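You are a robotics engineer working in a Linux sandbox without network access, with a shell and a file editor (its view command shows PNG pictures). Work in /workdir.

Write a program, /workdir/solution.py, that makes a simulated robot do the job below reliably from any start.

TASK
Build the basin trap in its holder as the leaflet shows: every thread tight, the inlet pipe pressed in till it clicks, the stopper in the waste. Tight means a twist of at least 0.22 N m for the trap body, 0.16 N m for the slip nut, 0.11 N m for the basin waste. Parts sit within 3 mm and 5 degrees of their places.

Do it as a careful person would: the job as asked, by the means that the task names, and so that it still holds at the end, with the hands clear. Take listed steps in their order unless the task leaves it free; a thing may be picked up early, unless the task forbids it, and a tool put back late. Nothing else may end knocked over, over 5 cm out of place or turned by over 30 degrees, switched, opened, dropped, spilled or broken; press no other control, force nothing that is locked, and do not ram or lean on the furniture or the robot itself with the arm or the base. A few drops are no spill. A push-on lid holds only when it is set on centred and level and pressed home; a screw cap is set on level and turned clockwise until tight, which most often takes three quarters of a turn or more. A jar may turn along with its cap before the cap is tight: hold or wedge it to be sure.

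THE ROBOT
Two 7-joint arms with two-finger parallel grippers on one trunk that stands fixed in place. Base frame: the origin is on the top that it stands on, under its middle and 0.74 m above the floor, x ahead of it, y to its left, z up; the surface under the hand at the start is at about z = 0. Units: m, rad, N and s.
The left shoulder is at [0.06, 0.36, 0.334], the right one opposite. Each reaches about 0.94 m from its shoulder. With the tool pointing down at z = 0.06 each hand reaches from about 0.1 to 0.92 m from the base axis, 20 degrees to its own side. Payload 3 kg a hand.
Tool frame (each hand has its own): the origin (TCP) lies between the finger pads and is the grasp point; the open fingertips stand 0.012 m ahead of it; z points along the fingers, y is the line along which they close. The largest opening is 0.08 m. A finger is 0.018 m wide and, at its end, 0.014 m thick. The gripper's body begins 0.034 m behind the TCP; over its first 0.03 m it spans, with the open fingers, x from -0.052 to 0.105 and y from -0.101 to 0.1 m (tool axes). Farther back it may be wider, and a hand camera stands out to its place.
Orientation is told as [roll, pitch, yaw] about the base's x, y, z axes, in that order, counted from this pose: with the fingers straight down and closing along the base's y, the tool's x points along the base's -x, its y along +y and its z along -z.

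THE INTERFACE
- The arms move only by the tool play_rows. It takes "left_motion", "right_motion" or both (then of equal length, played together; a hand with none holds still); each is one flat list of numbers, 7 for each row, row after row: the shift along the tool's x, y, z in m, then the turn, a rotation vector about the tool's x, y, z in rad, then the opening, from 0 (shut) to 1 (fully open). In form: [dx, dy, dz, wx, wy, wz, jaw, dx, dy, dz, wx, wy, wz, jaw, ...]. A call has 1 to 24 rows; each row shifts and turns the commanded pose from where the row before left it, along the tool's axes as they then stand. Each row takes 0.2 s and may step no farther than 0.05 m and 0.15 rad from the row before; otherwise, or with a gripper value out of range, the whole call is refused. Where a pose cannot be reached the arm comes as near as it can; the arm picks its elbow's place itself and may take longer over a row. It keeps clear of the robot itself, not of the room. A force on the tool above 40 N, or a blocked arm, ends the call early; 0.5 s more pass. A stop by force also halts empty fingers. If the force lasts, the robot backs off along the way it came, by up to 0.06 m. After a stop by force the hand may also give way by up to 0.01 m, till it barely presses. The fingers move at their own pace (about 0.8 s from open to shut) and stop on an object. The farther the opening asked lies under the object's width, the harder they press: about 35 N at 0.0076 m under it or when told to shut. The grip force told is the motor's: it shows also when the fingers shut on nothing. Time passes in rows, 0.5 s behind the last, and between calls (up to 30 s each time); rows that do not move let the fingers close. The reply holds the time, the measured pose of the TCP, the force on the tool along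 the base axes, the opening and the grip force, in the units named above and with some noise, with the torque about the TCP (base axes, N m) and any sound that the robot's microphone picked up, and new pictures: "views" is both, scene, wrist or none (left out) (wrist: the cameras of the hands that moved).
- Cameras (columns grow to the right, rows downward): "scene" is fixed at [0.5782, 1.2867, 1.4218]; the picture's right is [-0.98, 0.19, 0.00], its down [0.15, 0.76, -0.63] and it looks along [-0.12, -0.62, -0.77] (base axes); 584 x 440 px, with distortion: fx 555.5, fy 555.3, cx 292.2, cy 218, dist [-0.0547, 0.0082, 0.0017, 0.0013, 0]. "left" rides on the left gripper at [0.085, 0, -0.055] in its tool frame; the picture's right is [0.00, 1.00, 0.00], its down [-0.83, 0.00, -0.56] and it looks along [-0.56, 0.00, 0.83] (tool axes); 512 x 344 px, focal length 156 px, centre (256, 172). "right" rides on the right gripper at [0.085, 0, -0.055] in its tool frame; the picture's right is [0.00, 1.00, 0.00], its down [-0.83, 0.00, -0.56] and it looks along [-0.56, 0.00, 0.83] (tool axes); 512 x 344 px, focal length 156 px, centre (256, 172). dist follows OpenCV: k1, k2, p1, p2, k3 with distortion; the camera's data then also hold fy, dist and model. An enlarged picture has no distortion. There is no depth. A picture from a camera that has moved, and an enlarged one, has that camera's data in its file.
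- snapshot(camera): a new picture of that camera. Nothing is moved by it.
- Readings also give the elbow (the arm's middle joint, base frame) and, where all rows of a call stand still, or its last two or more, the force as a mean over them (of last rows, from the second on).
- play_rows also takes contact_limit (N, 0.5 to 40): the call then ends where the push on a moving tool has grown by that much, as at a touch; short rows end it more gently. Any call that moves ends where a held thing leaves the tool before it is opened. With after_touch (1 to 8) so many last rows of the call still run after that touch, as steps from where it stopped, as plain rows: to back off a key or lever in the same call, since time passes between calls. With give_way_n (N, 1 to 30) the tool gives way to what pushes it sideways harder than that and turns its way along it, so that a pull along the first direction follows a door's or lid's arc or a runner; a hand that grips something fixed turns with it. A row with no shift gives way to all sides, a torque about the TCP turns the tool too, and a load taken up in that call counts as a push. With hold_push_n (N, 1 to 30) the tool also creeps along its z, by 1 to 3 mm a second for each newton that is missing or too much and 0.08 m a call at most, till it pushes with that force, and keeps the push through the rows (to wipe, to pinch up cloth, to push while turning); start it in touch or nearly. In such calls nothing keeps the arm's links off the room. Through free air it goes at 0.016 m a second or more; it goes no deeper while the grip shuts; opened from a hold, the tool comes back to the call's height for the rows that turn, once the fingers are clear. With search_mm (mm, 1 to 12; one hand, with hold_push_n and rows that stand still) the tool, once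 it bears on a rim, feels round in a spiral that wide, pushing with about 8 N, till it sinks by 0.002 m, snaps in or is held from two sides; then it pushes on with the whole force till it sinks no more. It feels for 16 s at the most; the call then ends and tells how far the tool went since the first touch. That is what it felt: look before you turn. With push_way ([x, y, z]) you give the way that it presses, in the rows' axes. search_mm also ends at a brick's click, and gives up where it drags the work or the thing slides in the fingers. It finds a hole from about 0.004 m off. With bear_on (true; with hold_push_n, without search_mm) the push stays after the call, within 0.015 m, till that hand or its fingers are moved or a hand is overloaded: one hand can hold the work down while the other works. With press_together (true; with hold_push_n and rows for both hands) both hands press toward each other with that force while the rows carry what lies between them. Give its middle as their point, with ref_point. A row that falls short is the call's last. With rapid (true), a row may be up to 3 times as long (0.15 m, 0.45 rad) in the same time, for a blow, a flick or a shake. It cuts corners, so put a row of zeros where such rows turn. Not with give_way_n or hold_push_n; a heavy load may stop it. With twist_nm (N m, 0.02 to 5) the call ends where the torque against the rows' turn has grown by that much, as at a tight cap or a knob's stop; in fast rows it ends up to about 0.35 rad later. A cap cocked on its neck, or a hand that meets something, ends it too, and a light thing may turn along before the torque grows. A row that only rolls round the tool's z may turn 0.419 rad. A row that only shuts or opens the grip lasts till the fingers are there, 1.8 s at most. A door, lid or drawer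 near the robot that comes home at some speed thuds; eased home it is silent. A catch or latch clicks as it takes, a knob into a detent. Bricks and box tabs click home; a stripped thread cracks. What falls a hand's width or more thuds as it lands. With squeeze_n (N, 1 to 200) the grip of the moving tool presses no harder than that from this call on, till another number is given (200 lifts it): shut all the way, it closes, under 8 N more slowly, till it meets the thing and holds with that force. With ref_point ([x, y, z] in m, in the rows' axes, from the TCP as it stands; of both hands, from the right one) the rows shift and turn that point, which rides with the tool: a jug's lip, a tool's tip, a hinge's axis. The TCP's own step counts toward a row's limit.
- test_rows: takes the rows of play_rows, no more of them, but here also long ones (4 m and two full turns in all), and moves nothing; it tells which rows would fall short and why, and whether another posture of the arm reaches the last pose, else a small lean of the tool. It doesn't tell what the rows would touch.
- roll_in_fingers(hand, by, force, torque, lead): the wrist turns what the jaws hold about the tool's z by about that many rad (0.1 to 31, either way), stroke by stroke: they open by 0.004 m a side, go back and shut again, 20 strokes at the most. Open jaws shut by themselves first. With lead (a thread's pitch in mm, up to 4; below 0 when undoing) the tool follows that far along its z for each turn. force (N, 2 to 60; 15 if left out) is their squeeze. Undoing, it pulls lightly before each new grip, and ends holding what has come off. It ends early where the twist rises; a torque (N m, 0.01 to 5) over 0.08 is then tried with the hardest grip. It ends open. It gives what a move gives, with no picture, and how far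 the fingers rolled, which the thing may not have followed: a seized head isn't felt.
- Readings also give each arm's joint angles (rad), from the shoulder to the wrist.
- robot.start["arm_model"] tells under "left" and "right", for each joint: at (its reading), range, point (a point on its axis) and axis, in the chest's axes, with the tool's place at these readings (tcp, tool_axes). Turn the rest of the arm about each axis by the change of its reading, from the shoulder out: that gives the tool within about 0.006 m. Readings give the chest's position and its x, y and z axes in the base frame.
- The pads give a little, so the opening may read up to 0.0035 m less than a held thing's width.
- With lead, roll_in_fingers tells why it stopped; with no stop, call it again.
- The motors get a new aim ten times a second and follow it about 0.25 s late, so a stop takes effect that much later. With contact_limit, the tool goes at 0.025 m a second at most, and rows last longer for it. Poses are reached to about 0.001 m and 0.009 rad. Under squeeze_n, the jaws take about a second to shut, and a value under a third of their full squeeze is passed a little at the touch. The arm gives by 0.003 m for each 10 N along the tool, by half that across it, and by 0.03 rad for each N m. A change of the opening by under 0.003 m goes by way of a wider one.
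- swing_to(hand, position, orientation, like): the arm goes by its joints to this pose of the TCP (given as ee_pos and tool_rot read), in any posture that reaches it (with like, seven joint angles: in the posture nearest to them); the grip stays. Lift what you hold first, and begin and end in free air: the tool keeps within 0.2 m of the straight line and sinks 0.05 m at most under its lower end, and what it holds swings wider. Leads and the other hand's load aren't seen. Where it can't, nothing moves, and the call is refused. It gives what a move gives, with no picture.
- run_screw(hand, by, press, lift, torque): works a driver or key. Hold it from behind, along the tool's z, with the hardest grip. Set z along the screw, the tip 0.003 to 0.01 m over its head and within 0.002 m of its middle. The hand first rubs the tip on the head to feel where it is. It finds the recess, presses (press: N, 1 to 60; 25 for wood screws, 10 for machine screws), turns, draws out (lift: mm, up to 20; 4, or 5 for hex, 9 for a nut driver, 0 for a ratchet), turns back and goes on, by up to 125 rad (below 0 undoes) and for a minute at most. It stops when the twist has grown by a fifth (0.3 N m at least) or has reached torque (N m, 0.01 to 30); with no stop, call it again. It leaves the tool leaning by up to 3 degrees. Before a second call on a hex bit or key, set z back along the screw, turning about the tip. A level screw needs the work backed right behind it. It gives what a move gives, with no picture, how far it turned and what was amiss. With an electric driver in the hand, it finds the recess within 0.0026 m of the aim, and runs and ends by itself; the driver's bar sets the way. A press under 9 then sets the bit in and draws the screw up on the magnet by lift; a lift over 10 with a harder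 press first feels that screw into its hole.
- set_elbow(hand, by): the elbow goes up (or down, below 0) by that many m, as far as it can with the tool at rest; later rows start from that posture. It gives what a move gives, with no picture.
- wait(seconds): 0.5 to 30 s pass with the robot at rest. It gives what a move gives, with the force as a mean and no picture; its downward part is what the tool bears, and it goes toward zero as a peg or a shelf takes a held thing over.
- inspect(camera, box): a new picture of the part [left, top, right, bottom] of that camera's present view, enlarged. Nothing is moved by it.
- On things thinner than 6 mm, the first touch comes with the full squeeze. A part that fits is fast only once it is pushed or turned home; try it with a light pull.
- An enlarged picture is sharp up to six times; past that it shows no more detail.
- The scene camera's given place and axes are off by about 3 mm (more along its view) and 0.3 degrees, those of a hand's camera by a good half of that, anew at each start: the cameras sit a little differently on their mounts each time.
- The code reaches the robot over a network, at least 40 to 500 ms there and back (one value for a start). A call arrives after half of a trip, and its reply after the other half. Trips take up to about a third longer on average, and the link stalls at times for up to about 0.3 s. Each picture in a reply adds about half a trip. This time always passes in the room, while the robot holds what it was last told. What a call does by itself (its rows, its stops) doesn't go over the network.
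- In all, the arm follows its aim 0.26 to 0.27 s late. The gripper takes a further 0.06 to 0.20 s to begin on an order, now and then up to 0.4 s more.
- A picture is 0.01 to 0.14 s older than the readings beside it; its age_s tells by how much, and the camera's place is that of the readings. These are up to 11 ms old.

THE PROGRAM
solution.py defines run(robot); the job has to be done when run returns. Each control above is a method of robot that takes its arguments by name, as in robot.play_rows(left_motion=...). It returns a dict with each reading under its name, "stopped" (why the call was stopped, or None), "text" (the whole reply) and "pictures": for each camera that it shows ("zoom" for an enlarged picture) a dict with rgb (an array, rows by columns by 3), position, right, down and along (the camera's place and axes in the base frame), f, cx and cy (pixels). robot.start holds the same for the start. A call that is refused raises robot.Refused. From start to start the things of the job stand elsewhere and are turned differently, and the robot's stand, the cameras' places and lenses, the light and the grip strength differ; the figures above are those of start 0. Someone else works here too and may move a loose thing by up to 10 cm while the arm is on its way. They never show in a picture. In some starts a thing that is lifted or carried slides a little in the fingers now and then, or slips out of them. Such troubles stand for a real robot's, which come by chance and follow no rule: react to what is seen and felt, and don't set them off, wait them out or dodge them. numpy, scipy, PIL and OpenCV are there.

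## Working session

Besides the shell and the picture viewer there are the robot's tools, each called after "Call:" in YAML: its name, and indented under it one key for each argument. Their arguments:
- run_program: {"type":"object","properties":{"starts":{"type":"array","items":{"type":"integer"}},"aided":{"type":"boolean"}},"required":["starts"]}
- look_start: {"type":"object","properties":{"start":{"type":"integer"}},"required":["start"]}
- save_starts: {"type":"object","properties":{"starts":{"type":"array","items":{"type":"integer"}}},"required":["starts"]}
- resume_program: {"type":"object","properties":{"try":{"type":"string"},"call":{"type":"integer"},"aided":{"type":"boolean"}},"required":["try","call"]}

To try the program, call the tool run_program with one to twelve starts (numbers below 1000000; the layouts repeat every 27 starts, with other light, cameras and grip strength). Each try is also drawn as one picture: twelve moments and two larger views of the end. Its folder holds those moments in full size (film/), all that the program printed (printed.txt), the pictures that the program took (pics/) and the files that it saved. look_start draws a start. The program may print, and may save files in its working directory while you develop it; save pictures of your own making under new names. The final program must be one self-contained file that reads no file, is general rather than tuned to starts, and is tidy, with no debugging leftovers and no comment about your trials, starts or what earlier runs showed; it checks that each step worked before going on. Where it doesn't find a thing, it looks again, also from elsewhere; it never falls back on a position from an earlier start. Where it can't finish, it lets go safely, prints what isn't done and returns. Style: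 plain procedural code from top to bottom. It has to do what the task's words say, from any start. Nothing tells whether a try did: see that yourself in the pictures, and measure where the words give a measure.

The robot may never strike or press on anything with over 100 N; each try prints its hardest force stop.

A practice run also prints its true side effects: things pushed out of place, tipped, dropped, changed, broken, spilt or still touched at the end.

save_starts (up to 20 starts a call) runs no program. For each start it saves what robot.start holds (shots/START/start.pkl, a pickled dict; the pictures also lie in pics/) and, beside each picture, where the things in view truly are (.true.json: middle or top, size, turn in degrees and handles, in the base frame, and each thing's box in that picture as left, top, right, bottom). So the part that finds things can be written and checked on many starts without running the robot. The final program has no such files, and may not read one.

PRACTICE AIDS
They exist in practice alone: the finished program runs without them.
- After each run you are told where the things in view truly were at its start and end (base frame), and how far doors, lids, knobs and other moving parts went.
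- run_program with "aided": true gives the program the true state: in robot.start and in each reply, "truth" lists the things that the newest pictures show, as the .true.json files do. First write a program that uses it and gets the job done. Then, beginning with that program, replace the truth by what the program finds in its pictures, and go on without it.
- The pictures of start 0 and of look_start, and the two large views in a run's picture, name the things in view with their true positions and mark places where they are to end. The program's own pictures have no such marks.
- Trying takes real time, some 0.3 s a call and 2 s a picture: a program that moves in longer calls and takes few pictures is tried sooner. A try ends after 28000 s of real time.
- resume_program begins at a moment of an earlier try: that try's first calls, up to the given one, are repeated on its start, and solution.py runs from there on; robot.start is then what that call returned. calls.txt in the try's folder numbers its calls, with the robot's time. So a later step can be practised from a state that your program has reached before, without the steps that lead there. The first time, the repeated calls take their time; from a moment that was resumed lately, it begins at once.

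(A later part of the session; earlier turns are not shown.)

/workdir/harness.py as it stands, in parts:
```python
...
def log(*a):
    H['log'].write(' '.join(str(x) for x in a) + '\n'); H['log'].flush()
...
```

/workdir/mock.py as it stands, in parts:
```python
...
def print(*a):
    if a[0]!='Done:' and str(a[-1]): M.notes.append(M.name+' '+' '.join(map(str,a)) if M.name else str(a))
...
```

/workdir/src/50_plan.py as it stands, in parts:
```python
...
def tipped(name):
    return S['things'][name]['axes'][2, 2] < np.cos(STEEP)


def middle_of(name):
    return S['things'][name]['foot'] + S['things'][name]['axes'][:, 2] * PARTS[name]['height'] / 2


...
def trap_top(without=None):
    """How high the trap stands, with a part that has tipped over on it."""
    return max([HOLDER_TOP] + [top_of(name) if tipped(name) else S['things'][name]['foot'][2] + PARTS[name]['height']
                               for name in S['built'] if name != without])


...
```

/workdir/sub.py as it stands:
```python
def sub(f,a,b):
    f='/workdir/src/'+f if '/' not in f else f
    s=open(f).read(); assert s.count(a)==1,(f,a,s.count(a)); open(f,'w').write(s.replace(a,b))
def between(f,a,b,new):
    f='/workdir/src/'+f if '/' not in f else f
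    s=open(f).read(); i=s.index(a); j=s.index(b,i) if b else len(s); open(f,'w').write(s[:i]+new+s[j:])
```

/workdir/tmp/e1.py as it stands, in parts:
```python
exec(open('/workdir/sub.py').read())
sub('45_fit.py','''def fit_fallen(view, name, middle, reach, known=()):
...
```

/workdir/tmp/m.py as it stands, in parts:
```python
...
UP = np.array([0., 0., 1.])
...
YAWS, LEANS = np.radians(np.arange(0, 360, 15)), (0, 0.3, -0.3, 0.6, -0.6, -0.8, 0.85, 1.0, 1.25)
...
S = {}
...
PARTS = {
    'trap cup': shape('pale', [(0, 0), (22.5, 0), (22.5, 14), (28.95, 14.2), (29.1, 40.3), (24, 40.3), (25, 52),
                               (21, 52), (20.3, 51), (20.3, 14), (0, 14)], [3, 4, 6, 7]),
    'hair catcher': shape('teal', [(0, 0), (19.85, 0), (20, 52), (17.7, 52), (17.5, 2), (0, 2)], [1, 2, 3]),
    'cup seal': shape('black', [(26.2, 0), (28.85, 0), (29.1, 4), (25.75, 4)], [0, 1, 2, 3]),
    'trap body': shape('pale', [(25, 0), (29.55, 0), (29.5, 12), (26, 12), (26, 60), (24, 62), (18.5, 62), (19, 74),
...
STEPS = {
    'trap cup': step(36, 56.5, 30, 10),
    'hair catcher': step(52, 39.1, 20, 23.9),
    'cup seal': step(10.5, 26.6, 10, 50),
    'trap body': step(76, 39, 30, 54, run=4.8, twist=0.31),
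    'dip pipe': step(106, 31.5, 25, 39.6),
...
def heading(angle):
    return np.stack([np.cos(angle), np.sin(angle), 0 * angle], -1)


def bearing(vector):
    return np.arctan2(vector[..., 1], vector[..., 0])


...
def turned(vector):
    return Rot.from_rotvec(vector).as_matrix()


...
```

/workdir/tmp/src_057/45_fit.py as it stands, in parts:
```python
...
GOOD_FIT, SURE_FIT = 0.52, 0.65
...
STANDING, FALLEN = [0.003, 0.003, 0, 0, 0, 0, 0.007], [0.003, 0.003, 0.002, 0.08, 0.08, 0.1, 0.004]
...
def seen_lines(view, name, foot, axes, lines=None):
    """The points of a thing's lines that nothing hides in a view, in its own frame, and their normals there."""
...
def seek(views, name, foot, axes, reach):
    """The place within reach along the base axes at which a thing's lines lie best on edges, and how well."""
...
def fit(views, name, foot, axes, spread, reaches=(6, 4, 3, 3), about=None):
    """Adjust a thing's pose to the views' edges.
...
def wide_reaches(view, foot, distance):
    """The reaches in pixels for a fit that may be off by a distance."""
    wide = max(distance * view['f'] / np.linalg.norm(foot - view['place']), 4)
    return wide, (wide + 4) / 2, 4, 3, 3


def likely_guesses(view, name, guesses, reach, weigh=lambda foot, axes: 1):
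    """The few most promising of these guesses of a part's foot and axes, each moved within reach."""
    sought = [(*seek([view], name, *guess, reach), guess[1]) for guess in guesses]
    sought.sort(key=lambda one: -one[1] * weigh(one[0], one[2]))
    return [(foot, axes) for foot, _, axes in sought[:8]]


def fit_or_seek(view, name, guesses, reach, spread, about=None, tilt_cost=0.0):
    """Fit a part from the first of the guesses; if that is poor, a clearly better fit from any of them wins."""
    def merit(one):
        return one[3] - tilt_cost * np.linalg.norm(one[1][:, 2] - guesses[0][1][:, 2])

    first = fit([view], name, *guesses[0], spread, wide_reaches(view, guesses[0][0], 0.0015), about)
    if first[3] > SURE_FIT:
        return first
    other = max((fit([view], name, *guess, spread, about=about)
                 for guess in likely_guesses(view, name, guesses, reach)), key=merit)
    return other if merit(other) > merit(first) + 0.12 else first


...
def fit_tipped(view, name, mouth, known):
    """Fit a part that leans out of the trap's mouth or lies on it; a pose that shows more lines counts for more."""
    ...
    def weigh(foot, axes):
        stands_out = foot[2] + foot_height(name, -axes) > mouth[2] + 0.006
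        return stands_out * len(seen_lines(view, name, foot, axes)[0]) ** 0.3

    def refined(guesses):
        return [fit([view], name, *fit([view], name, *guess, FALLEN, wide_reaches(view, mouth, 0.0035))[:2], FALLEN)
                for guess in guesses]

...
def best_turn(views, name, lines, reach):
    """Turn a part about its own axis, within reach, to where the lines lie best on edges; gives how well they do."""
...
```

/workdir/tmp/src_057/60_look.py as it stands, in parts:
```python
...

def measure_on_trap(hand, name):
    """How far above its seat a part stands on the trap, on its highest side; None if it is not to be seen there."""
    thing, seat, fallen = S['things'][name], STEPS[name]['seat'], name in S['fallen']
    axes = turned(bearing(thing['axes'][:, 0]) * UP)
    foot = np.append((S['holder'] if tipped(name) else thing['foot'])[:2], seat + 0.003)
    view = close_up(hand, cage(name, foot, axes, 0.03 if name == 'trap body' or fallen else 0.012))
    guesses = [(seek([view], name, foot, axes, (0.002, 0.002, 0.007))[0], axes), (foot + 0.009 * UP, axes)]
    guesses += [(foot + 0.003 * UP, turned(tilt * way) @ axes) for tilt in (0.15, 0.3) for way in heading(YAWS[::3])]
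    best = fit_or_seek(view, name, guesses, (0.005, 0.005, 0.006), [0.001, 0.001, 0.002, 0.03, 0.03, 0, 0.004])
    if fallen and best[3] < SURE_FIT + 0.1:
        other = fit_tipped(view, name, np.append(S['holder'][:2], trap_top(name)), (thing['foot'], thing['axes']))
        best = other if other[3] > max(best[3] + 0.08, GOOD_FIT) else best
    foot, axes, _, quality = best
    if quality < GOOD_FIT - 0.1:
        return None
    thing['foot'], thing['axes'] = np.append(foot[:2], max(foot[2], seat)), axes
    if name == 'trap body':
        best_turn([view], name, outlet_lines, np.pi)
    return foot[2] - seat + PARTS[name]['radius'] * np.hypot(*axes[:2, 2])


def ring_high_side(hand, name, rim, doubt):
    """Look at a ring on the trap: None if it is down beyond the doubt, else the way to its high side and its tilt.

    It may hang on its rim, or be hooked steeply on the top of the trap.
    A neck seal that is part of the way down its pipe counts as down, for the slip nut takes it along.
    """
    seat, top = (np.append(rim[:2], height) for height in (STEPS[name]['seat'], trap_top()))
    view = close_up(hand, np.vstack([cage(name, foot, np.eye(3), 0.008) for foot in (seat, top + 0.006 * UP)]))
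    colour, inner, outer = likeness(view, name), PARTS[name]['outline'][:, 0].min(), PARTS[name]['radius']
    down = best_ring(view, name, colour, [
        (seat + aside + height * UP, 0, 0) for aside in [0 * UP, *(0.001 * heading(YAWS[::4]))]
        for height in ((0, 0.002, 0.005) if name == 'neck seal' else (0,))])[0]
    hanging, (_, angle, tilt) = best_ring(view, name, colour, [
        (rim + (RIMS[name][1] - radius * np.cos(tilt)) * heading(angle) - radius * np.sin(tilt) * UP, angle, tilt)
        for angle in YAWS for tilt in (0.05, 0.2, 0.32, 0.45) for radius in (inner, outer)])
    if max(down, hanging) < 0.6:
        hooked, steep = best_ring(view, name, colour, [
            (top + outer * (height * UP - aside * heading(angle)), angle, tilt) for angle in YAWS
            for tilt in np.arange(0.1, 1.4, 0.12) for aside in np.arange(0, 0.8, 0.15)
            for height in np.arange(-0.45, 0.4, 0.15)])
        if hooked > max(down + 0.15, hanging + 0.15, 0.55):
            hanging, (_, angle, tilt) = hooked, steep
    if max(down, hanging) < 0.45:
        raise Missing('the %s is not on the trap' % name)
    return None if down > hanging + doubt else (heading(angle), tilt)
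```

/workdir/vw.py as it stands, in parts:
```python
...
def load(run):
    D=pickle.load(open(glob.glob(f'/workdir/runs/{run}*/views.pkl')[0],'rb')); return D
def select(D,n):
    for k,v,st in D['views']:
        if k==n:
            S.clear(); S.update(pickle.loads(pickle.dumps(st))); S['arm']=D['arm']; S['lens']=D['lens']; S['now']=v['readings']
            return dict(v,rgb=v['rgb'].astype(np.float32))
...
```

```bash
cd /workdir && cat harness.py; cat exp_trap.py; cat tmp/exp.py | head -80; cat tmp/exp_head.py; cat rep.sh lg.sh; nproc
```

```text
# ======== dev harness
import pickle, time, os, traceback, json
np.set_printoptions(suppress=True, precision=4, linewidth=220)
H = dict(n=0, log=open('log.txt', 'w'), truth={}, views=[], pics=0)
def log(*a):
    H['log'].write(' '.join(str(x) for x in a) + '\n'); H['log'].flush()
_call = call
def call(control, **k):
    t0 = time.process_time()
    if S['now']['time'] - H.setdefault('t0', S['now']['time']) > (3500 if H['t0'] < 5 else 600): raise RuntimeError('dev time guard')
    try:
        r = _call(control, **k)
    except Missing as e:
        H['n'] += 1; r = S['now']; log(H['n'], 't=%.1f' % r['time'], control, 'SLIP', S['held'], r[S['hand'] + '_ee_pos'], r.get('heard')); raise
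    except S['robot'].Refused as e:
        log(H['n'], control, 'REFUSED', e, k); raise
    H['n'] += 1
    hand = k.get('hand') or k.get('camera') or ('left' if 'left_motion' in k else 'right' if 'right_motion' in k else S['hand'])
    brief = {a: (round(v, 3) if isinstance(v, float) else v) for a, v in k.items() if a not in ('left_motion', 'right_motion', 'position', 'orientation', 'like', 'hand', 'camera', 'push_way')}
    m = k.get(hand + '_motion')
    extra = ''
    if m: m = np.reshape(m, (-1, 7)); extra = 'x%d d=%s w=%.2f jaw=%.3f' % (len(m), np.round(m[:, :3].sum(0) * 1000, 1), m[:, 5].sum(), m[-1, 6] * .08)
    if r.get('pictures'): H['pics'] += len(r['pictures']); extra += ' pic#%d' % H['pics']
    if 'left_ee_pos' in r:
        extra += ' -> %s op=%.4f F=%s' % (np.array(r[hand + '_ee_pos']), r[hand + '_opening'], r[hand + '_ft_force'])
    log(H['n'], 't=%.1f' % r.get('time', -1), control, hand[0], brief or '', extra, ('STOP ' + r['stopped']) if r.get('stopped') else '', ('HEARD %s' % r['heard']) if r.get('heard') else '', ('rolled %s' % r['fingers rolled']) if 'fingers rolled' in r else '')
    if 'search_mm' in k or control == 'roll_in_fingers': log('   TEXT', ' | '.join(l for l in r['text'].split('\n') if not l.startswith(('left_', 'right_', 'chest', 'time')))[:400])
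    for o in truth_items(r): H['truth'][o['name']] = o
    return r
def truth_items(r):
    t = r.get('truth') or []
    if isinstance(t, dict): t = t.get('things') or [o for v in t.values() for o in (v['things'] if isinstance(v, dict) else v)]
    return [o for o in t if isinstance(o, dict) and 'name' in o]
def true_foot(name):
    o = H['truth'].get(name)
    if not o or 'centre' not in o or 'foot_top_z' not in o: return None
    return np.array([*o['centre'][:2], o['foot_top_z'][0]]) - (name == 'trap body') * 0.0135 * heading(np.radians(o['yaw']))
def versus(name, foot):
    t = true_foot(name)
    return '' if t is None else 'err_mm=%s' % np.round((foot - t) * 1000, 1)
def traced(fname, after):
    f = globals()[fname]
    def g(*a, **k):
        r = f(*a, **k); after(r, *a, **k); return r
    globals()[fname] = g
def after_fit(r, views, name, foot, axes, spread, *a, **k):
    if len(spread) > 2 and not H.get('quiet'): log('   fit', name, 'q=%.2f' % r[3], 'foot', r[0], 'moved', np.round((r[0] - foot) * 1000, 1), 'tilt=%.3f' % np.hypot(*r[1][:2, 2]), versus(name, r[0]), np.round(r[2] * 1000, 1) if name == 'holder' else '')
traced('fit', after_fit)
def quieted(fname):
    f = globals()[fname]
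    def g(*a, **k):
        was = H.get('quiet'); H['quiet'] = True; r = f(*a, **k); H['quiet'] = was; return r
    globals()[fname] = g
quieted('fit_fallen'); quieted('fit_or_seek')
traced('fit_or_seek', lambda r, v, name, guesses, reach, spread, *a, **k: after_fit(r, [v], name, *guesses[0], spread))
_shift = shift
def shift(hand, offset, turn=(0, 0, 0), *a, **k):
    p, ax = pose(hand); r = _shift(hand, offset, turn, *a, **k); p2, ax2 = pose(hand)
    e, w = np.linalg.norm(p2 - p - offset), Rot.from_matrix(ax2 @ (turned(np.array(turn, float)) @ ax).T).magnitude()
    if not r['stopped'] and (e > 0.004 or w > 0.04): log('   SHORT %.4f %.3f' % (e, w), np.round(joints(hand), 2), ' | '.join(l for l in r['text'].split('\n') if not l.startswith(('left_', 'right_', 'chest', 'time')))[:300])
    return r
traced('fit_fallen', lambda r, v, name, *a: log('   fallen', name, 'q=%.2f' % r[2], 'mid', r[0] + r[1][:, 2] * PARTS[name]['height'] / 2, 'axis', np.round(r[1][:, 2], 2), 'TRUE', {k: v for k, v in H['truth'].get(name, {}).items() if k not in ('name', 'box')}))
traced('plan_set_down', lambda p, hand: log('   setdown', p['foot'], 'tilt=%.2f cost=%.2f' % (p['tilt'], p['cost']), 'angles', tool_angles(p['axes'])))
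traced('best_turn', lambda r, v, name, *a: log('   turn', name, 'q=%.2f' % r, 'yaw=%.1f' % np.degrees(bearing(S['things'][name]['axes'][:, 0])), 'true', H['truth'].get(name, {}).get('yaw')))
traced('ring_high_side', lambda r, *a: log('   ring', r and r[0], r and r[1]))
traced('measure_on_trap', lambda r, *a: log('   on_trap', a[1], r))
traced('plan_nudge', lambda p, name: log('   NUDGE', name, p['hand'], p['low'], p['end'], tool_angles(p['axes']), 'mid', middle_of(name), 'axis', S['things'][name]['axes'][:, 2]))
traced('plan_grasp', lambda p, name: log('   grasp NONE', name) if not p else log('   grasp', name, p['hand'], 'cost=%.2f' % p['cost'], 'angles', tool_angles(p['axes']), 'q', np.round(p['track'][0], 2)))
traced('find_parts', lambda r, c, names: [log('   found', n, S['things'][n]['foot'], versus(n, S['things'][n]['foot'])) if n in S['things'] else log('   NOT found', n, true_foot(n)) for n in names])
traced('find_furniture', lambda r, c: log('   furniture', r, S['holder'], S['board'], S['table'], S['balance']))
def keep_view(r, hand, points):
    H['views'].append((H['n'], dict(r, rgb=r['rgb'].astype(np.uint8), readings={k: v for k, v in r['readings'].items() if k not in ('pictures', 'text')}), dump()))
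traced('close_up', keep_view)
def dump():
    import copy
    return copy.deepcopy({k: v for k, v in S.items() if k not in ('robot', 'now', 'lens', 'arm')})
def save(tag):
    pickle.dump(dict(dump(), lens=S['lens'], arm=S['arm'], n=H['n']), open('state_%d_%s.pkl' % (H['n'], tag.replace(' ', '_')), 'wb'))
for _f in ('build_in', 'put_on', 'secure', 'tighten_waste'):
    def wrap_f(fname=_f, f=globals()[_f]):
        def g(*a):
            log('==', fname, *a); save(fname + '_' + (a[-1] if a else '')); return f(*a)
        globals()[fname] = g
    wrap_f()
def yaws():
    return {k.split()[-1]: H['truth'][k].get('yaw') for k in ('trap cup', 'trap body', 'slip nut', 'inlet pipe', 'basin waste') if k in H['truth']}
traced('close_up', lambda r, *a: 'trap body' in S['built'] and log('   yaws', yaws()))
def probe(hand):
    if not os.getcwd().endswith(tuple(open('/workdir/tmp/probe.txt').read().split())): return
    set_opening(hand, 0, squeeze_n=60); y0 = tool_angles(pose(hand)[1])[2]; out = []
    for i in range(12):
        r = _play(hand, [[0, 0, 0, 0, 0, 0.015 * (i > 0)]] + [[0] * 6] * 4)
        out.append('%.3f:%.2f' % (wrap(y0 - tool_angles(pose(hand)[1])[2]), r[hand + '_torque'][2]))
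        if abs(r[hand + '_torque'][2]) > 0.6: break
    log('PROBE', ' '.join(out)); set_opening(hand, S['now'][hand + '_opening'] + 0.012)
_play = play
def play(hand, steps, **k):
    r = _play(hand, steps, **k)
    if 'twist_nm' in k and 'torque grew' in str(r['stopped']): log('PROBE at stop', r[hand + '_torque']); probe(hand)
    return r
traced('roll', lambda r, hand, *a: 'torque asked' in str(r[1]) and probe(hand))
_print = print
def print(*a):
    log('PRINT', *a)
    if a[0] != 'Done:': _print('[%d]' % H['n'], *a)
_run = run
def run(robot):
    try:
        path = open('/workdir/tmp/resume.txt').read().strip()
        if os.path.exists('/workdir/tmp/exp.py'):
            for o in truth_items(robot.start): H['truth'][o['name']] = o
            exec(open('/workdir/tmp/exp.py').read(), globals()); experiment(robot, path)
        elif not path:
            for o in truth_items(robot.start): H['truth'][o['name']] = o
            _run(robot)
        else:
            S.clear(); S.update(pickle.load(open('/workdir/' + path, 'rb'))); H['n'] = S.pop('n'); S.update(robot=robot, now=robot.start); S.setdefault('fallen', set()); S.setdefault('ready', True)
            if 'left_ee_pos' not in robot.start: call('wait', seconds=0.5)
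            if 'tighten_waste' in path: tighten_waste(); look_at_trap(S['hand'], 'basin waste')
            names = list(STEPS); tag = path.rsplit('/', 1)[1][:-4]
            first = max([i for i, n in enumerate(names) if tag.endswith(n.replace(' ', '_'))] or [10])
            for n in names[first:]: build_in(n); print('Done:', n)
            rise_to(S['hand'], pose(S['hand'])[0][2] + 0.06)
    except Exception:
        log(traceback.format_exc()); _print(traceback.format_exc()[-600:])
    pickle.dump(dict(views=H['views'], arm=S['arm'], lens=S['lens']), open('views.pkl', 'wb'))
    _print('calls', H['n'], 'time', S['now']['time'])
_put = put_on
def put_on(hand, name):
    if name in H['throw']:
        H['throw'].remove(name); R = H['R']; H['tries'] = 0
        mouth, axes = bring_over_trap(hand, name)
        lean, off, way = R.uniform(-0.5, 0.6), R.uniform(0.002, 0.009), R.uniform(0, 6.28)
        if name in ('dip pipe', 'trap body', 'hair catcher', 'inlet pipe'): lean *= 0.4; off *= 0.6
        axes = axes @ turned([0, lean, 0])
        foot = mouth + off * heading(way) + (foot_height(name, axes @ S['hold'][1]) + R.uniform(0.005, 0.02)) * UP
        log('== throw', name, lean, off); glide(hand, foot - axes @ S['hold'][0], axes)
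        set_opening(hand, 0.08); call('wait', seconds=1); tcp, tool = pose(hand)
        glide(hand, np.append(mouth[:2], tcp[2] + 0.03), tool_axes(tool_angles(tool)[2])) if shift(hand, 0.03 * UP) else 0
        raise Missing('thrown ' + name)
    _put(hand, name)
_back = back_off
def back_off(name, missing):
    H['tries'] = H.get('tries', 0) + 1
    if H['tries'] > 5: raise RuntimeError('dev: too many tries')
    _back(name, missing); save('after_' + name)
quieted('fit_tipped')
traced('fit_tipped', lambda r, v, name, *a: log('   tipped', name, 'q=%.2f' % r[3], 'mid', r[0] + r[1][:, 2] * PARTS[name]['height'] / 2, 'tilt %.0f' % np.degrees(np.arccos(r[1][2, 2]))))
traced('measure_on_trap', lambda r, h, name: name in S['fallen'] and log('   TRUE', H['n'], name, r and round(r, 4), 'tilt %.0f' % np.degrees(np.arccos(min(S['things'][name]['axes'][2, 2], 1))), {k: v for k, v in H['truth'].get(name, {}).items() if k in ('centre', 'tilt')}))
def experiment(robot, path):
    H['R'] = np.random.default_rng(int(robot.start['left_ee_pos'][0] * 1e4) + int(robot.start['pictures']['left']['rgb'].sum()) % 1000)
    H['throw'] = set(STEPS) - set(SEALS)
    _run(robot)
_put = put_on
def put_on(hand, name):
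    if name in H['throw']:
        H['throw'].remove(name); R = H['R']; H['tries'] = 0
        mouth, axes = bring_over_trap(hand, name)
        lean, off, way = R.uniform(-0.5, 0.6), R.uniform(0.002, 0.009), R.uniform(0, 6.28)
        if name in ('dip pipe', 'trap body', 'hair catcher', 'inlet pipe'): lean *= 0.4; off *= 0.6
        axes = axes @ turned([0, lean, 0])
        foot = mouth + off * heading(way) + (foot_height(name, axes @ S['hold'][1]) + R.uniform(0.005, 0.02)) * UP
        log('== throw', name, lean, off); glide(hand, foot - axes @ S['hold'][0], axes)
        set_opening(hand, 0.08); call('wait', seconds=1); tcp, tool = pose(hand)
        glide(hand, np.append(mouth[:2], tcp[2] + 0.03), tool_axes(tool_angles(tool)[2])) if shift(hand, 0.03 * UP) else 0
        raise Missing('thrown ' + name)
    _put(hand, name)
_back = back_off
def back_off(name, missing):
    H['tries'] = H.get('tries', 0) + 1
    if H['tries'] > 5: raise RuntimeError('dev: too many tries')
    _back(name, missing); save('after_' + name)
quieted('fit_tipped')
traced('fit_tipped', lambda r, v, name, *a: log('   tipped', name, 'q=%.2f' % r[3], 'mid', r[0] + r[1][:, 2] * PARTS[name]['height'] / 2, 'tilt %.0f' % np.degrees(np.arccos(r[1][2, 2]))))
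traced('measure_on_trap', lambda r, h, name: name in S['fallen'] and log('   TRUE', H['n'], name, r and round(r, 4), 'tilt %.0f' % np.degrees(np.arccos(min(S['things'][name]['axes'][2, 2], 1))), {k: v for k, v in H['truth'].get(name, {}).items() if k in ('centre', 'tilt')}))
def experiment(robot, path):
    H['R'] = np.random.default_rng(int(robot.start['left_ee_pos'][0] * 1e4) + int(robot.start['pictures']['left']['rgb'].sum()) % 1000)
    H['throw'] = set(STEPS) - set(SEALS)
    _run(robot)

_pg = plan_grasp
def plan_grasp(name):
    if name in S['fallen'] and name in H['force'] and not stands_level(name) or name == 'trap cup' and name in H['force']:
        H['force'].remove(name); log('   grasp NONE forced'); return None
    return _pg(name)
def experiment(robot, path):
    H['R'] = np.random.default_rng(int(robot.start['left_ee_pos'][0] * 1e4) + int(robot.start['pictures']['left']['rgb'].sum()) % 1000)
    H['throw'] = {'trap body', 'dip pipe', 'slip nut', 'inlet pipe', 'basin waste'}; H['force'] = set(STEPS)
    _run(robot)
def restore(robot, path):
    S.clear(); S.update(pickle.load(open('/workdir/' + path, 'rb'))); H['n'] = S.pop('n'); S.update(robot=robot, now=robot.start)
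def tr(tag=''):
    r = call('wait', seconds=1); snapshot(S['hand'])
    log('   T', tag, r[S['hand'] + '_mean force'], r[S['hand'] + '_grip_force'], [(k, v.get('centre'), v.get('tilt'), v.get('yaw')) for k, v in H['truth'].items() if k in ('trap cup', 'slip nut')])
#!/bin/bash
# rep.sh RUNPREFIX : notable lines of the logs
for d in /workdir/runs/$1*; do echo "=== $d"; grep -nE 'PRINT (Try|Stop|Lett)|SLIP|SHORT|REFUSED|NOT found|search_mm|crack|thud|Traceback|setdown|NUDGE|NONE|fallen|ring \[|force on the tool (exc|above)|blocked' $d/log.txt | cut -c1-${2:-170}; done
#!/bin/bash
# lg.sh RUN from to [width]
awk -v a=$2 -v b=$3 '/^[0-9]+ /{n=$1} n>=a && n<=b' /workdir/runs/$1/log.txt | grep -v '^   yaws' | sed 's/STOP stopped in row/STOP/; s/play_rows/pr/; s/contact_limit/cl/' | cut -c1-${4:-150}
2
```

```bash
cd /workdir && ls runs | tail -8; ./lg.sh 060_start4 535 570 260
```

```text
057_start6
057_start9
058_start6
059_start6
060_start0
060_start12
060_start4
060_start9
535 t=986.9 pr l {'cl': 6} x1 d=[-1.   0.2  7. ] w=0.00 jaw=0.080 -> [ 0.1831 -0.0358  0.0356] op=0.0800 F=[0.5, -0.4, -0.9]   
536 t=988.2 pr l {'squeeze_n': 30} x2 d=[0. 0. 0.] w=0.00 jaw=0.000 -> [ 0.1831 -0.0358  0.0357] op=0.0565 F=[1.2, 0.4, -0.1]   
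537 t=989.4 pr l  x3 d=[  1.4  -0.2 -61.7] w=0.00 jaw=0.000 -> [ 0.1845 -0.0365  0.0979] op=0.0565 F=[0.1, 0.1, -1.7]   
538 t=991.7 swing_to l   -> [ 0.2998 -0.0794  0.3134] op=0.0565 F=[-0.9, 0.6, -1.4]   
539 t=993.0 swing_to l   -> [0.3396 0.0493 0.24  ] op=0.0565 F=[0.7, -0.3, -2.6]   
540 t=994.0 wait l {'seconds': 0.5}  -> [0.3396 0.0495 0.2404] op=0.0565 F=[0.2, 0.2, -1.4]   
541 t=-1.0 inspect l {'box': [169, 148, 344, 266]}  pic#86   
   fit basin waste q=0.75 foot [0.34   0.0502 0.2054] moved [-0.2 -0.1  0.7] tilt=0.004 err_mm=[0.  0.2 0.4] 
   fit inlet pipe q=0.70 foot [0.341  0.0508 0.1345] moved [ 0.9  1.1 -0.1] tilt=0.013 err_mm=[1.  0.8 0.5] 
== throw basin waste 0.43545247639742635 0.003524789706872012
542 t=995.9 pr l  x4 d=[-13.1  -2.3   6.6] w=-0.00 jaw=0.000 -> [0.3339 0.0388 0.2322] op=0.0565 F=[0.3, -0.2, -1.7]   
543 t=997.1 pr l  x2 d=[0. 0. 0.] w=0.00 jaw=0.080 -> [0.3339 0.0389 0.2322] op=0.0794 F=[0.5, -0.2, 0.9]   
544 t=998.6 wait l {'seconds': 1}  -> [0.3339 0.0389 0.2322] op=0.0794 F=[0.3, -0.5, 0.1]   
545 t=999.4 pr l  x1 d=[ 12.5   0.1 -27.3] w=0.00 jaw=0.080 -> [0.3348 0.0393 0.2621] op=0.0794 F=[1.4, 0.1, -0.7]   
546 t=1001.6 pr l  x4 d=[11.8  2.6  3.2] w=-0.00 jaw=0.080 -> [0.3394 0.0499 0.2608] op=0.0794 F=[0.5, -0.2, -0.6]   
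PRINT Trying again: thrown basin waste
547 t=1002.6 pr l  x2 d=[0. 0. 0.] w=0.00 jaw=0.080 -> [0.3395 0.0499 0.2609] op=0.0794 F=[-0.5, 0.3, 0.7]   
== secure left basin waste
548 t=-1.0 inspect l {'box': [165, 105, 347, 227]}  pic#87   
   fit basin waste q=0.49 foot [0.3372 0.0495 0.1719] moved [-2.3  0.5 -6.6] tilt=0.317 err_mm=[-1.8  2.5 10.9] 
   tipped basin waste q=0.75 mid [0.3395 0.0475 0.1966] tilt 29
   on_trap basin waste 0.021495508200944397
   TRUE 548 basin waste 0.0215 tilt 29 {'centre': [0.339, 0.047, 0.196], 'tilt': 29}
549 t=1021.6 pr l  x7 d=[0. 0. 0.] w=-0.90 jaw=0.080 -> [0.3386 0.0494 0.2612] op=0.0794 F=[0.1, 0.7, 0.0]   
550 t=-1.0 inspect l {'box': [166, 104, 349, 227]}  pic#88   
   fit basin waste q=0.45 foot [0.3416 0.053  0.1751] moved [ 3.7  4.4 -1.9] tilt=0.303 err_mm=[ 2.6  6.  14.1] 
   tipped basin waste q=0.74 mid [0.3398 0.0478 0.1954] tilt 31
   on_trap basin waste 0.02167673975182162
   TRUE 550 basin waste 0.0217 tilt 31 {'centre': [0.339, 0.047, 0.196], 'tilt': 29}
551 t=1041.1 swing_to l   -> [0.3391 0.0408 0.2649] op=0.0794 F=[0.1, -0.2, 0.9]   
552 t=1042.1 wait l {'seconds': 0.5}  -> [0.3382 0.0406 0.265 ] op=0.0794 F=[0.5, 0.3, 0.5]   
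553 t=1043.1 pr l  x2 d=[0. 0. 0.] w=0.00 jaw=0.080 -> [0.3382 0.0406 0.265 ] op=0.0794 F=[-0.5, -0.2, 0.1]   
554 t=1045.2 pr l {'cl': 3} x2 d=[ 0.3  0.9 38. ] w=-0.00 jaw=0.080 -> [0.339  0.0416 0.2274] op=0.0794 F=[-0.5, 0.0, 0.3]   
555 t=1046.3 pr l {'cl': 3} x1 d=[-0.6  0.1 13.4] w=-0.00 jaw=0.080 -> [0.3393 0.0413 0.2136] op=0.0794 F=[0.0, 0.4, -0.1]   
556 t=1047.2 pr l {'cl': 3} x1 d=[-0.4 -0.2  6.6] w=-0.00 jaw=0.080 -> [0.3388 0.0397 0.2075] op=0.0794 F=[-0.2, 0.7, 0.9]   
557 t=1049.1 pr l {'squeeze_n': 30} x2 d=[0. 0. 0.] w=0.00 jaw=0.000 -> [0.3388 0.0399 0.2076] op=0.0580 F=[-0.3, 0.2, -0.1]   
558 t=1051.4 pr SLIP basin waste [0.3399, 0.0394, 0.2408] thud
PRINT Trying again: the basin waste slipped from the fingers
559 t=1053.2 pr l  x2 d=[0. 0. 0.] w=0.00 jaw=0.080 -> [0.3399 0.0394 0.2407] op=0.0798 F=[0.2, -0.7, -0.8]   
560 t=1054.0 pr l  x1 d=[  0.   -0.  -15.1] w=0.00 jaw=0.080 -> [0.3407 0.0403 0.2558] op=0.0798 F=[-1.0, 0.6, 0.4]   
== secure left basin waste
561 t=-1.0 inspect l {'box': [152, 92, 353, 227]}  pic#89   
   fit basin waste q=0.05 foot [0.3384 0.0515 0.1806] moved [-0.  -0.   0.1] tilt=0.001 err_mm=[ -50.6 -207.5  187.6] 
   tipped basin waste q=0.30 mid [0.3481 0.071  0.1837] tilt 98
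   on_trap basin waste None
   TRUE 561 basin waste None tilt 0 {'centre': [0.389, 0.259, 0.03], 'tilt': 95}
562 t=1072.7 pr l  x7 d=[0. 0. 0.] w=-0.90 jaw=0.080 -> [0.3398 0.0397 0.2552] op=0.0798 F=[0.3, -0.3, 0.3]   
563 t=-1.0 inspect l {'box': [168, 97, 363, 227]}  pic#90   
   fit basin waste q=0.07 foot [0.3414 0.0521 0.1716] moved [0.  0.  0.1] tilt=0.001 err_mm=[ -47.6 -206.9  178.6] 
   tipped basin waste q=0.49 mid [0.355  0.0809 0.1821] tilt 128
   on_trap basin waste None
   TRUE 563 basin waste None tilt 0 {'centre': [0.389, 0.259, 0.03], 'tilt': 95}
564 t=1091.1 pr l  x7 d=[0. 0. 0.] w=-0.90 jaw=0.080 -> [0.3401 0.0398 0.2554] op=0.0798 F=[0.5, 0.0, -0.2]   
565 t=-1.0 inspect l {'box': [174, 105, 364, 233]}  pic#91   
   fit basin waste q=0.13 foot [0.3372 0.0513 0.169 ] moved [-0.2 -0.2 -0.5] tilt=0.013 err_mm=[ -51.8 -207.7  176. ] 
   tipped basin waste q=0.62 mid [0.3631 0.026  0.2105] tilt 52
   on_trap basin waste 0.049262486526292774
   TRUE 565 basin waste 0.0493 tilt 52 {'centre': [0.389, 0.259, 0.03], 'tilt': 95}
PRINT Trying again: the basin waste is not on the trap
566 t=1108.7 pr l  x2 d=[0. 0. 0.] w=0.00 jaw=0.080 -> [0.3399 0.0397 0.2554] op=0.0798 F=[0.3, -0.5, 0.2]   
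567 t=1109.5 pr l  x1 d=[  0.1  -0.  -28.9] w=0.00 jaw=0.080 -> [0.3405 0.0405 0.2853] op=0.0798 F=[0.6, 0.3, -0.4]   
568 t=1112.0 swing_to l   -> [0.34   0.0443 0.3076] op=0.0798 F=[-0.3, -0.5, 0.8]   
569 t=1114.2 swing_to l   -> [0.3391 0.0495 0.3299] op=0.0798 F=[0.2, 0.1, -0.1]   
570 t=1115.3 wait l {'seconds': 0.5}  -> [0.3391 0.0495 0.3297] op=0.0798 F=[-0.1, -0.6, 0.3]   
```

```bash
cd /workdir && cp -r src tmp/src_060 && grep -c '   TRUE [0-9]' runs/0[56]*/log.txt | grep -v ':0' ; grep -h '   TRUE [0-9]' runs/060_start9/log.txt | tail -12; cat sub.py; ls -t tmp/*.py | head -8
```

```text
runs/053_start0/log.txt:2
runs/053_start1/log.txt:11
runs/053_start2/log.txt:5
runs/053_start3/log.txt:11
runs/053_start4/log.txt:18
runs/053_start6/log.txt:19
runs/057_start0/log.txt:9
runs/057_start12/log.txt:6
runs/057_start2/log.txt:9
runs/057_start4/log.txt:8
runs/057_start6/log.txt:1
runs/057_start9/log.txt:7
runs/060_start0/log.txt:11
runs/060_start12/log.txt:12
runs/060_start4/log.txt:16
runs/060_start9/log.txt:15
   TRUE 285 dip pipe 0.0935 tilt 24 {'centre': [0.326, 0.062, 0.172], 'tilt': 23}
   TRUE 287 dip pipe 0.0858 tilt 26 {'centre': [0.326, 0.062, 0.172], 'tilt': 23}
   TRUE 289 dip pipe 0.0891 tilt 23 {'centre': [0.326, 0.062, 0.172], 'tilt': 23}
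   TRUE 384 slip nut -0.0038 tilt 1 {'centre': [0.478, -0.071, 0.025], 'tilt': 90}
   TRUE 386 slip nut 0.0303 tilt 28 {'centre': [0.478, -0.071, 0.025], 'tilt': 90}
   TRUE 388 slip nut 0.0304 tilt 28 {'centre': [0.478, -0.071, 0.025], 'tilt': 90}
   TRUE 491 inlet pipe 0.0453 tilt 47 {'centre': [0.398, 0.136, 0.029], 'tilt': 168}
   TRUE 493 inlet pipe None tilt 47 {'centre': [0.398, 0.136, 0.029], 'tilt': 168}
   TRUE 495 inlet pipe 0.0495 tilt 169 {'centre': [0.398, 0.136, 0.029], 'tilt': 168}
   TRUE 653 basin waste 0.047 tilt 147 {'centre': [0.339, 0.046, 0.195], 'tilt': 57}
   TRUE 655 basin waste 0.0233 tilt 53 {'centre': [0.339, 0.046, 0.195], 'tilt': 57}
   TRUE 657 basin waste 0.0357 tilt 66 {'centre': [0.339, 0.046, 0.195], 'tilt': 57}
def sub(f,a,b):
    f='/workdir/src/'+f if '/' not in f else f
    s=open(f).read(); assert s.count(a)==1,(f,a,s.count(a)); open(f,'w').write(s.replace(a,b))
def between(f,a,b,new):
    f='/workdir/src/'+f if '/' not in f else f
    s=open(f).read(); i=s.index(a); j=s.index(b,i) if b else len(s); open(f,'w').write(s[:i]+new+s[j:])
tmp/m.py
tmp/exp.py
tmp/ed.py
tmp/nud.py
tmp/exp_head.py
tmp/t1.py
tmp/final_048.py
tmp/d47.py
```

```bash
cd /workdir && cat tmp/t1.py; grep -n 'fit_or_seek\|likely_guesses\|fit_tipped' src/*.py mock.py harness.py
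```

```text
import sys,time; sys.argv=['x']
exec(open('/workdir/vw.py').read().split("if __name__")[0])
D=load('052_start1019'); ims=[]
for n in (62,66,101,103):
    v=select(D,n); name='trap cup'; part=PARTS[name]; t=time.time()
    mid=np.append(S['holder'][:2],HOLDER_TOP+0.02)
    guesses=[]
    for tilt in np.arange(0.3,3.2,0.25):
        for yaw in np.linspace(0,2*np.pi,max(int(24*np.sin(tilt)),1),endpoint=False):
            axes=turned(yaw*UP)@turned([0,tilt,0]); guesses.append((mid-axes[:,2]*part['height']/2,axes))
    colour=likeness(v,name); clear=clear_of_others(v,name,mid)
    def contrast(foot,axes):
        d=outside_by(v,surfaces(name,foot,axes)[:1],mid)
        ins=np.abs(d+0.0028)<0.002; out=np.abs(d-0.0028)<0.002
        return np.clip(colour[ins].mean()-(colour*clear)[out].sum()/max(clear[out].sum(),0.3*out.sum(),1),0.01,1)
    def count(foot,axes): return len(seen_lines(v,name,foot,axes)[0])
    lg=likely_guesses(v,name,guesses,(0.015,0.015,0.012),lambda f,a:contrast(f,a)*count(f,a)**0.3); t1=time.time()-t
    fits=[fit([v],name,*g,FALLEN,wide_reaches(v,mid,0.0035)) for g in lg]
    fits=[fit([v],name,*g[:2],FALLEN,wide_reaches(v,mid,0.002)) for g in fits]
    for f in fits: print(n,'q=%.2f c=%.2f N=%d'%(f[3],contrast(*f[:2]),count(*f[:2])),f[0]+f[1][:,2]*part['height']/2,f[1][:,2])
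    print(len(guesses),t1,time.time()-t)
    b=max(fits,key=lambda f:f[3]*contrast(*f[:2])*count(*f[:2])**0.3); ims.append(draw(v,[(name,b[0],b[1])],1.0))
sheet(ims,'/workdir/tmp/a.png',2)
src/45_fit.py:189:def likely_guesses(view, name, guesses, reach, weigh=lambda foot, axes: 1):
src/45_fit.py:196:def fit_or_seek(view, name, guesses, reach, spread, about=None, tilt_cost=0.0):
src/45_fit.py:205:                 for guess in likely_guesses(view, name, guesses, reach)), key=merit)
src/45_fit.py:275:            for guess in [*known, *likely_guesses(view, name, guesses, (reach, reach, under / 2), contrast)]]
src/45_fit.py:281:def fit_tipped(view, name, mouth, known):
src/45_fit.py:298:    fits = refined([known, *likely_guesses(view, name, guesses, (0.016, 0.016, 0.011), weigh)])
src/45_fit.py:300:    fits += refined(likely_guesses(view, name, upended, (0.008, 0.008, 0.008)))
src/60_look.py:160:    best = fit_or_seek(view, name, guesses, (0.001, 0.001, 0.012), spread, (pivot, tool), tilt_cost=1.0)
src/60_look.py:176:    foot, axes, _, quality = fit_or_seek(view, name, [(thing['foot'], thing['axes'])], (0.003, 0.003, 0),
src/60_look.py:192:    best = fit_or_seek(view, name, guesses, (0.005, 0.005, 0.006), [0.001, 0.001, 0.002, 0.03, 0.03, 0, 0.004])
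src/60_look.py:194:        other = fit_tipped(view, name, np.append(S['holder'][:2], trap_top(name)), (thing['foot'], thing['axes']))
mock.py:48:def fit_or_seek(view,name,guesses,*a,**k): return *guesses[0],np.zeros(6),.8
harness.py:55:quieted('fit_fallen'); quieted('fit_or_seek')
harness.py:56:traced('fit_or_seek', lambda r, v, name, guesses, reach, spread, *a, **k: after_fit(r, [v], name, *guesses[0], spread))
```

```bash
cd /workdir && cat > tmp/ed.py <<'EOF'
exec(open('/workdir/sub.py').read())
sub('45_fit.py','''def likely_guesses(view, name, guesses, reach, weigh=lambda foot, axes: 1):''','''def likely_guesses(views, name, guesses, reach, weigh=lambda foot, axes: 1):''')
sub('45_fit.py','''    sought = [(*seek([view], name, *guess, reach), guess[1]) for guess in guesses]''','''    sought = [(*seek(views, name, *guess, reach), guess[1]) for guess in guesses]''')
sub('45_fit.py','''def fit_or_seek(view, name,''','''def fit_or_seek(views, name,''')
sub('45_fit.py','''    first = fit([view], name, *guesses[0], spread, wide_reaches(view, guesses[0][0], 0.0015), about)''','''    first = fit(views, name, *guesses[0], spread, wide_reaches(views[0], guesses[0][0], 0.0015), about)''')
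sub('45_fit.py','''    other = max((fit([view], name, *guess, spread, about=about)
                 for guess in likely_guesses(view, name, guesses, reach)), key=merit)''','''    other = max((fit(views, name, *guess, spread, about=about)
                 for guess in likely_guesses(views, name, guesses, reach)), key=merit)''')
sub('45_fit.py','''*likely_guesses(view, name, guesses, (reach, reach, under / 2), contrast)''','''*likely_guesses([view], name, guesses, (reach, reach, under / 2), contrast)''')
sub('45_fit.py','''def fit_tipped(view, name,''','''def fit_tipped(views, name,''')
sub('45_fit.py','''        return stands_out * len(seen_lines(view, name, foot, axes)[0]) ** 0.3''','''        return stands_out * sum(len(seen_lines(view, name, foot, axes)[0]) for view in views) ** 0.3''')
sub('45_fit.py','''        return [fit([view], name, *fit([view], name, *guess, FALLEN, wide_reaches(view, mouth, 0.0035))[:2], FALLEN)''','''        return [fit(views, name, *fit(views, name, *guess, FALLEN, wide_reaches(views[0], mouth, 0.0035))[:2], FALLEN)''')
sub('45_fit.py','''*likely_guesses(view, name, guesses, (0.016''','''*likely_guesses(views, name, guesses, (0.016''')
sub('45_fit.py','''likely_guesses(view, name, upended''','''likely_guesses(views, name, upended''')
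sub('60_look.py','''    best = fit_or_seek(view, name, guesses, (0.001''','''    best = fit_or_seek([view], name, guesses, (0.001''')
sub('60_look.py','''fit_or_seek(view, name, [(thing''','''fit_or_seek([view], name, [(thing''')
between('60_look.py','def measure_on_trap','def ring_high_side','''def seated_pose(name):
    """The foot and the axes of a part that stands just above its seat on the trap."""
    thing = S['things'][name]
    return (np.append((S['holder'] if tipped(name) else thing['foot'])[:2], STEPS[name]['seat'] + 0.003),
            turned(bearing(thing['axes'][:, 0]) * UP))


def measure_on_trap(views, name):
    """How far above its seat a part stands on the trap, on its highest side; None if it is not to be seen there."""
    thing, seat, (foot, axes) = S['things'][name], STEPS[name]['seat'], seated_pose(name)
    guesses = [(seek(views, name, foot, axes, (0.002, 0.002, 0.007))[0], axes), (foot + 0.009 * UP, axes)]
    guesses += [(foot + 0.003 * UP, turned(tilt * way) @ axes) for tilt in (0.15, 0.3) for way in heading(YAWS[::3])]
    best = fit_or_seek(views, name, guesses, (0.005, 0.005, 0.006), [0.001, 0.001, 0.002, 0.03, 0.03, 0, 0.004])
    if name in S['fallen'] and best[3] < SURE_FIT + 0.1:
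        other = fit_tipped(views, name, np.append(S['holder'][:2], trap_top(name)), (thing['foot'], thing['axes']))
        best = other if other[3] > max(best[3] + 0.08, GOOD_FIT) else best
    foot, axes, _, quality = best
    if quality < GOOD_FIT - 0.1:
        return None
    thing['foot'], thing['axes'] = np.append(foot[:2], max(foot[2], seat)), axes
    if name == 'trap body':
        best_turn(views, name, outlet_lines, np.pi)
    return foot[2] - seat + PARTS[name]['radius'] * np.hypot(*axes[:2, 2])


''')
EOF
python3 tmp/ed.py; cat vw.py
```

```text
# usage: vw.py run out call[,call..] ; draws the close-ups with the model lines as known after the fit
import sys,pickle,glob
exec(''.join(open(f).read() for f in sorted(glob.glob('/workdir/src/*.py'))))
np.set_printoptions(suppress=True,precision=4,linewidth=200)
def load(run):
    D=pickle.load(open(glob.glob(f'/workdir/runs/{run}*/views.pkl')[0],'rb')); return D
def select(D,n):
    for k,v,st in D['views']:
        if k==n:
            S.clear(); S.update(pickle.loads(pickle.dumps(st))); S['arm']=D['arm']; S['lens']=D['lens']; S['now']=v['readings']
            return dict(v,rgb=v['rgb'].astype(np.float32))
def draw(v,items,scale=1.25):
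    im=cv2.resize(np.clip(v['rgb']*1.2,0,255).astype(np.uint8),None,fx=scale,fy=scale,interpolation=cv2.INTER_CUBIC)
    for (name,foot,axes),col in zip(items,[(255,255,0),(255,0,255),(0,255,255),(0,255,0)]):
        local,_=seen_lines(v,name,foot,axes)
        for p in (project(v,foot+local@axes.T)+.5)*scale-.5: cv2.circle(im,tuple(np.int32(np.round(p))),0,col,1)
    return im
def sheet(ims,out,cols=2):
    h=max(i.shape[0] for i in ims); w=max(i.shape[1] for i in ims); ims=[np.pad(i,((0,h-i.shape[0]),(0,w-i.shape[1]),(0,0))) for i in ims]
    while len(ims)%cols: ims.append(0*ims[0])
    cv2.imwrite(out,np.vstack([np.hstack(ims[i:i+cols]) for i in range(0,len(ims),cols)])[...,::-1])
def state(path):
    S.clear(); S.update(pickle.load(open(glob.glob('/workdir/runs/'+path)[0],'rb')))
def gaps(hand,q,opening,load=()):
    m,r=robot_balls(hand,q,opening,load); m=m[0]; o=other_hand(hand); tm,tr=robot_balls(o,joints(o),.08); out=[]
    for tag,a,ar,off,b,br in (('stand',m[9:],r[9:],9,STAND_BALLS[:,:3],STAND_BALLS[:,3]),('self',m[19:],r[19:],19,m[:9],r[:9]),('other',m,r,0,tm[0],tr)):
        d=np.linalg.norm(a[:,None]-b[None],axis=-1)-ar[:,None]-br; i,j=np.unravel_index(d.argmin(),d.shape); out.append(f'{tag} {d.min():.3f} ball{i+off}{a[i].round(3)} vs{j}{b[j].round(3)}')
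    return ' | '.join(out)
if __name__=='__main__':
    D=load(sys.argv[1])
    if len(sys.argv)==2: print([k for k,_,_ in D['views']]); sys.exit()
    ims=[]
    for n in map(int,sys.argv[2].split(',')):
        v=select(D,n); im=draw(v,[],float(sys.argv[4]) if len(sys.argv)>4 else 1.0); cv2.putText(im,str(n),(4,16),0,.5,(255,255,0),1); ims.append(im)
    sheet(ims,'/workdir/tmp/a.png',int(sys.argv[3]) if len(sys.argv)>3 else 3)
```

```bash
cd /workdir && cat > tmp/jt.py <<'EOF'
import sys,time,re; args=sys.argv[1:]; sys.argv=['x']
exec(open('/workdir/vw.py').read().split("if __name__")[0])
Q={}
for fn in ('fit_or_seek','fit_tipped'):
    def w(f=globals()[fn],fn=fn):
        def g(*a,**k):
            r=f(*a,**k); Q[fn]=round(r[3],2); return r
        globals()[fn]=g
    w()
for run in args:
    D=load(run); groups=[]
    for l in open(f'/workdir/runs/{run}/log.txt'):
        m=re.match(r"   TRUE (\d+) (\w+ \w+) .*?(\{.*\})",l)
        if m:
            n=int(m[1])
            if groups and n-groups[-1][0][-1]==2: groups[-1][0].append(n)
            else: groups.append(([n],m[2],eval(m[3])))
    for calls,name,truth in groups:
        if len(calls)<2: continue
        views=[select(D,n) for n in calls[::-1]][::-1]; Q.clear(); t=time.time()
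        S['fallen'].add(name)
        h=measure_on_trap(views,name)
        on=np.hypot(*(np.array(truth['centre'][:2])-S['holder'][:2]))<0.03
        tilt=np.degrees(np.arccos(min(1,S['things'][name]['axes'][2,2])))
        print(run,calls,name,'ON ' if on else 'off',h and round(h,4),Q,'tilt %.0f'%tilt,truth['tilt'],'err',np.round((middle_of(name)-truth['centre'])*1000) if on else '','%.0fs'%(time.time()-t),flush=True)
EOF
export OMP_NUM_THREADS=1; (python3 tmp/jt.py 060_start9 060_start0 057_start0 057_start2 057_start9 053_start4 > tmp/o1.txt 2>&1 &) ; timeout 560 python3 tmp/jt.py 060_start4 060_start12 057_start4 057_start12 053_start1 053_start6 > tmp/o2.txt 2>&1; cat tmp/o1.txt tmp/o2.txt | sed 's/np.float64//g'
```

```text
060_start9 [172, 174, 176] trap body off None {'fit_or_seek': np.float32(0.25), 'fit_tipped': np.float32(0.42)} tilt 0 94 err  34s
060_start9 [285, 287, 289] dip pipe ON  0.0889 {'fit_or_seek': np.float32(0.22), 'fit_tipped': np.float32(0.91)} tilt 23 23 err [-0.  0. -0.] 43s
060_start9 [384, 386, 388] slip nut off -0.0025 {'fit_or_seek': np.float32(0.44), 'fit_tipped': np.float32(0.37)} tilt 1 90 err  36s
060_start9 [491, 493, 495] inlet pipe off None {'fit_or_seek': np.float32(0.21), 'fit_tipped': np.float32(0.35)} tilt 0 168 err  55s
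060_start9 [653, 655, 657] basin waste ON  None {'fit_or_seek': np.float32(0.29), 'fit_tipped': np.float32(0.45)} tilt 0 57 err [1. 4. 2.] 51s
060_start0 [175, 177] trap body ON  0.0056 {'fit_or_seek': np.float32(0.82)} tilt 0 0 err [ 6. 12.  0.] 1s
060_start0 [220, 222, 224] dip pipe off None {'fit_or_seek': np.float32(0.35), 'fit_tipped': np.float32(0.5)} tilt 0 88 err  54s
060_start0 [393, 395] slip nut ON  0.0171 {'fit_or_seek': np.float32(0.75)} tilt 16 16 err [ 0.  0. -0.] 3s
060_start0 [489, 491] inlet pipe ON  0.0165 {'fit_or_seek': np.float32(0.81)} tilt 18 20 err [ 1. -1.  1.] 4s
060_start0 [645, 647] basin waste ON  0.0311 {'fit_or_seek': np.float32(0.31), 'fit_tipped': np.float32(0.77)} tilt 47 47 err [ 0. -0.  0.] 41s
057_start2 [244, 246] trap body off None {'fit_or_seek': np.float32(0.31), 'fit_tipped': np.float32(0.46)} tilt 0 94 err  29s
057_start9 [267, 269] trap body off None {'fit_or_seek': np.float32(0.14), 'fit_tipped': np.float32(0.51)} tilt 19 94 err  24s
057_start9 [276, 278] trap body off None {'fit_or_seek': np.float32(0.25), 'fit_tipped': np.float32(0.35)} tilt 92 94 err  24s
060_start4 [185, 187, 189] trap body ON  0.0136 {'fit_or_seek': np.float32(0.55), 'fit_tipped': np.float32(0.55)} tilt 18 19 err [-5. 13. -6.] 34s
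060_start4 [253, 255, 257] dip pipe off 0.0976 {'fit_or_seek': np.float32(0.27), 'fit_tipped': np.float32(0.58)} tilt 179 88 err  43s
060_start4 [386, 388, 390] slip nut ON  0.053 {'fit_or_seek': np.float32(0.31), 'fit_tipped': np.float32(0.86)} tilt 146 35 err [ 0. -0. -1.] 34s
060_start4 [471, 473] inlet pipe ON  0.0124 {'fit_or_seek': np.float32(0.85)} tilt 9 11 err [0. 1. 1.] 4s
060_start4 [548, 550] basin waste ON  0.0212 {'fit_or_seek': np.float32(0.45), 'fit_tipped': np.float32(0.74)} tilt 29 29 err [0. 0. 0.] 33s
060_start4 [561, 563, 565] basin waste off None {'fit_or_seek': np.float32(0.07), 'fit_tipped': np.float32(0.23)} tilt 0 95 err  48s
060_start12 [181, 183, 185] trap body off None {'fit_or_seek': np.float32(0.18), 'fit_tipped': np.float32(0.3)} tilt 0 95 err  42s
060_start12 [342, 344] dip pipe ON  0.0948 {'fit_or_seek': np.float32(0.25), 'fit_tipped': np.float32(0.88)} tilt 30 28 err [-1. -0.  1.] 37s
060_start12 [453, 455] slip nut ON  0.018 {'fit_or_seek': np.float32(0.8)} tilt 17 18 err [ 1. -1.  0.] 3s
060_start12 [528, 530, 532] inlet pipe off None {'fit_or_seek': np.float32(0.15), 'fit_tipped': np.float32(0.31)} tilt 0 90 err  67s
060_start12 [654, 656] basin waste ON  0.0328 {'fit_or_seek': np.float32(0.29), 'fit_tipped': np.float32(0.71)} tilt 50 50 err [1. 0. 0.] 37s
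057_start12 [164, 166] trap body off None {'fit_or_seek': np.float32(0.19), 'fit_tipped': np.float32(0.35)} tilt 17 124 err  28s
```

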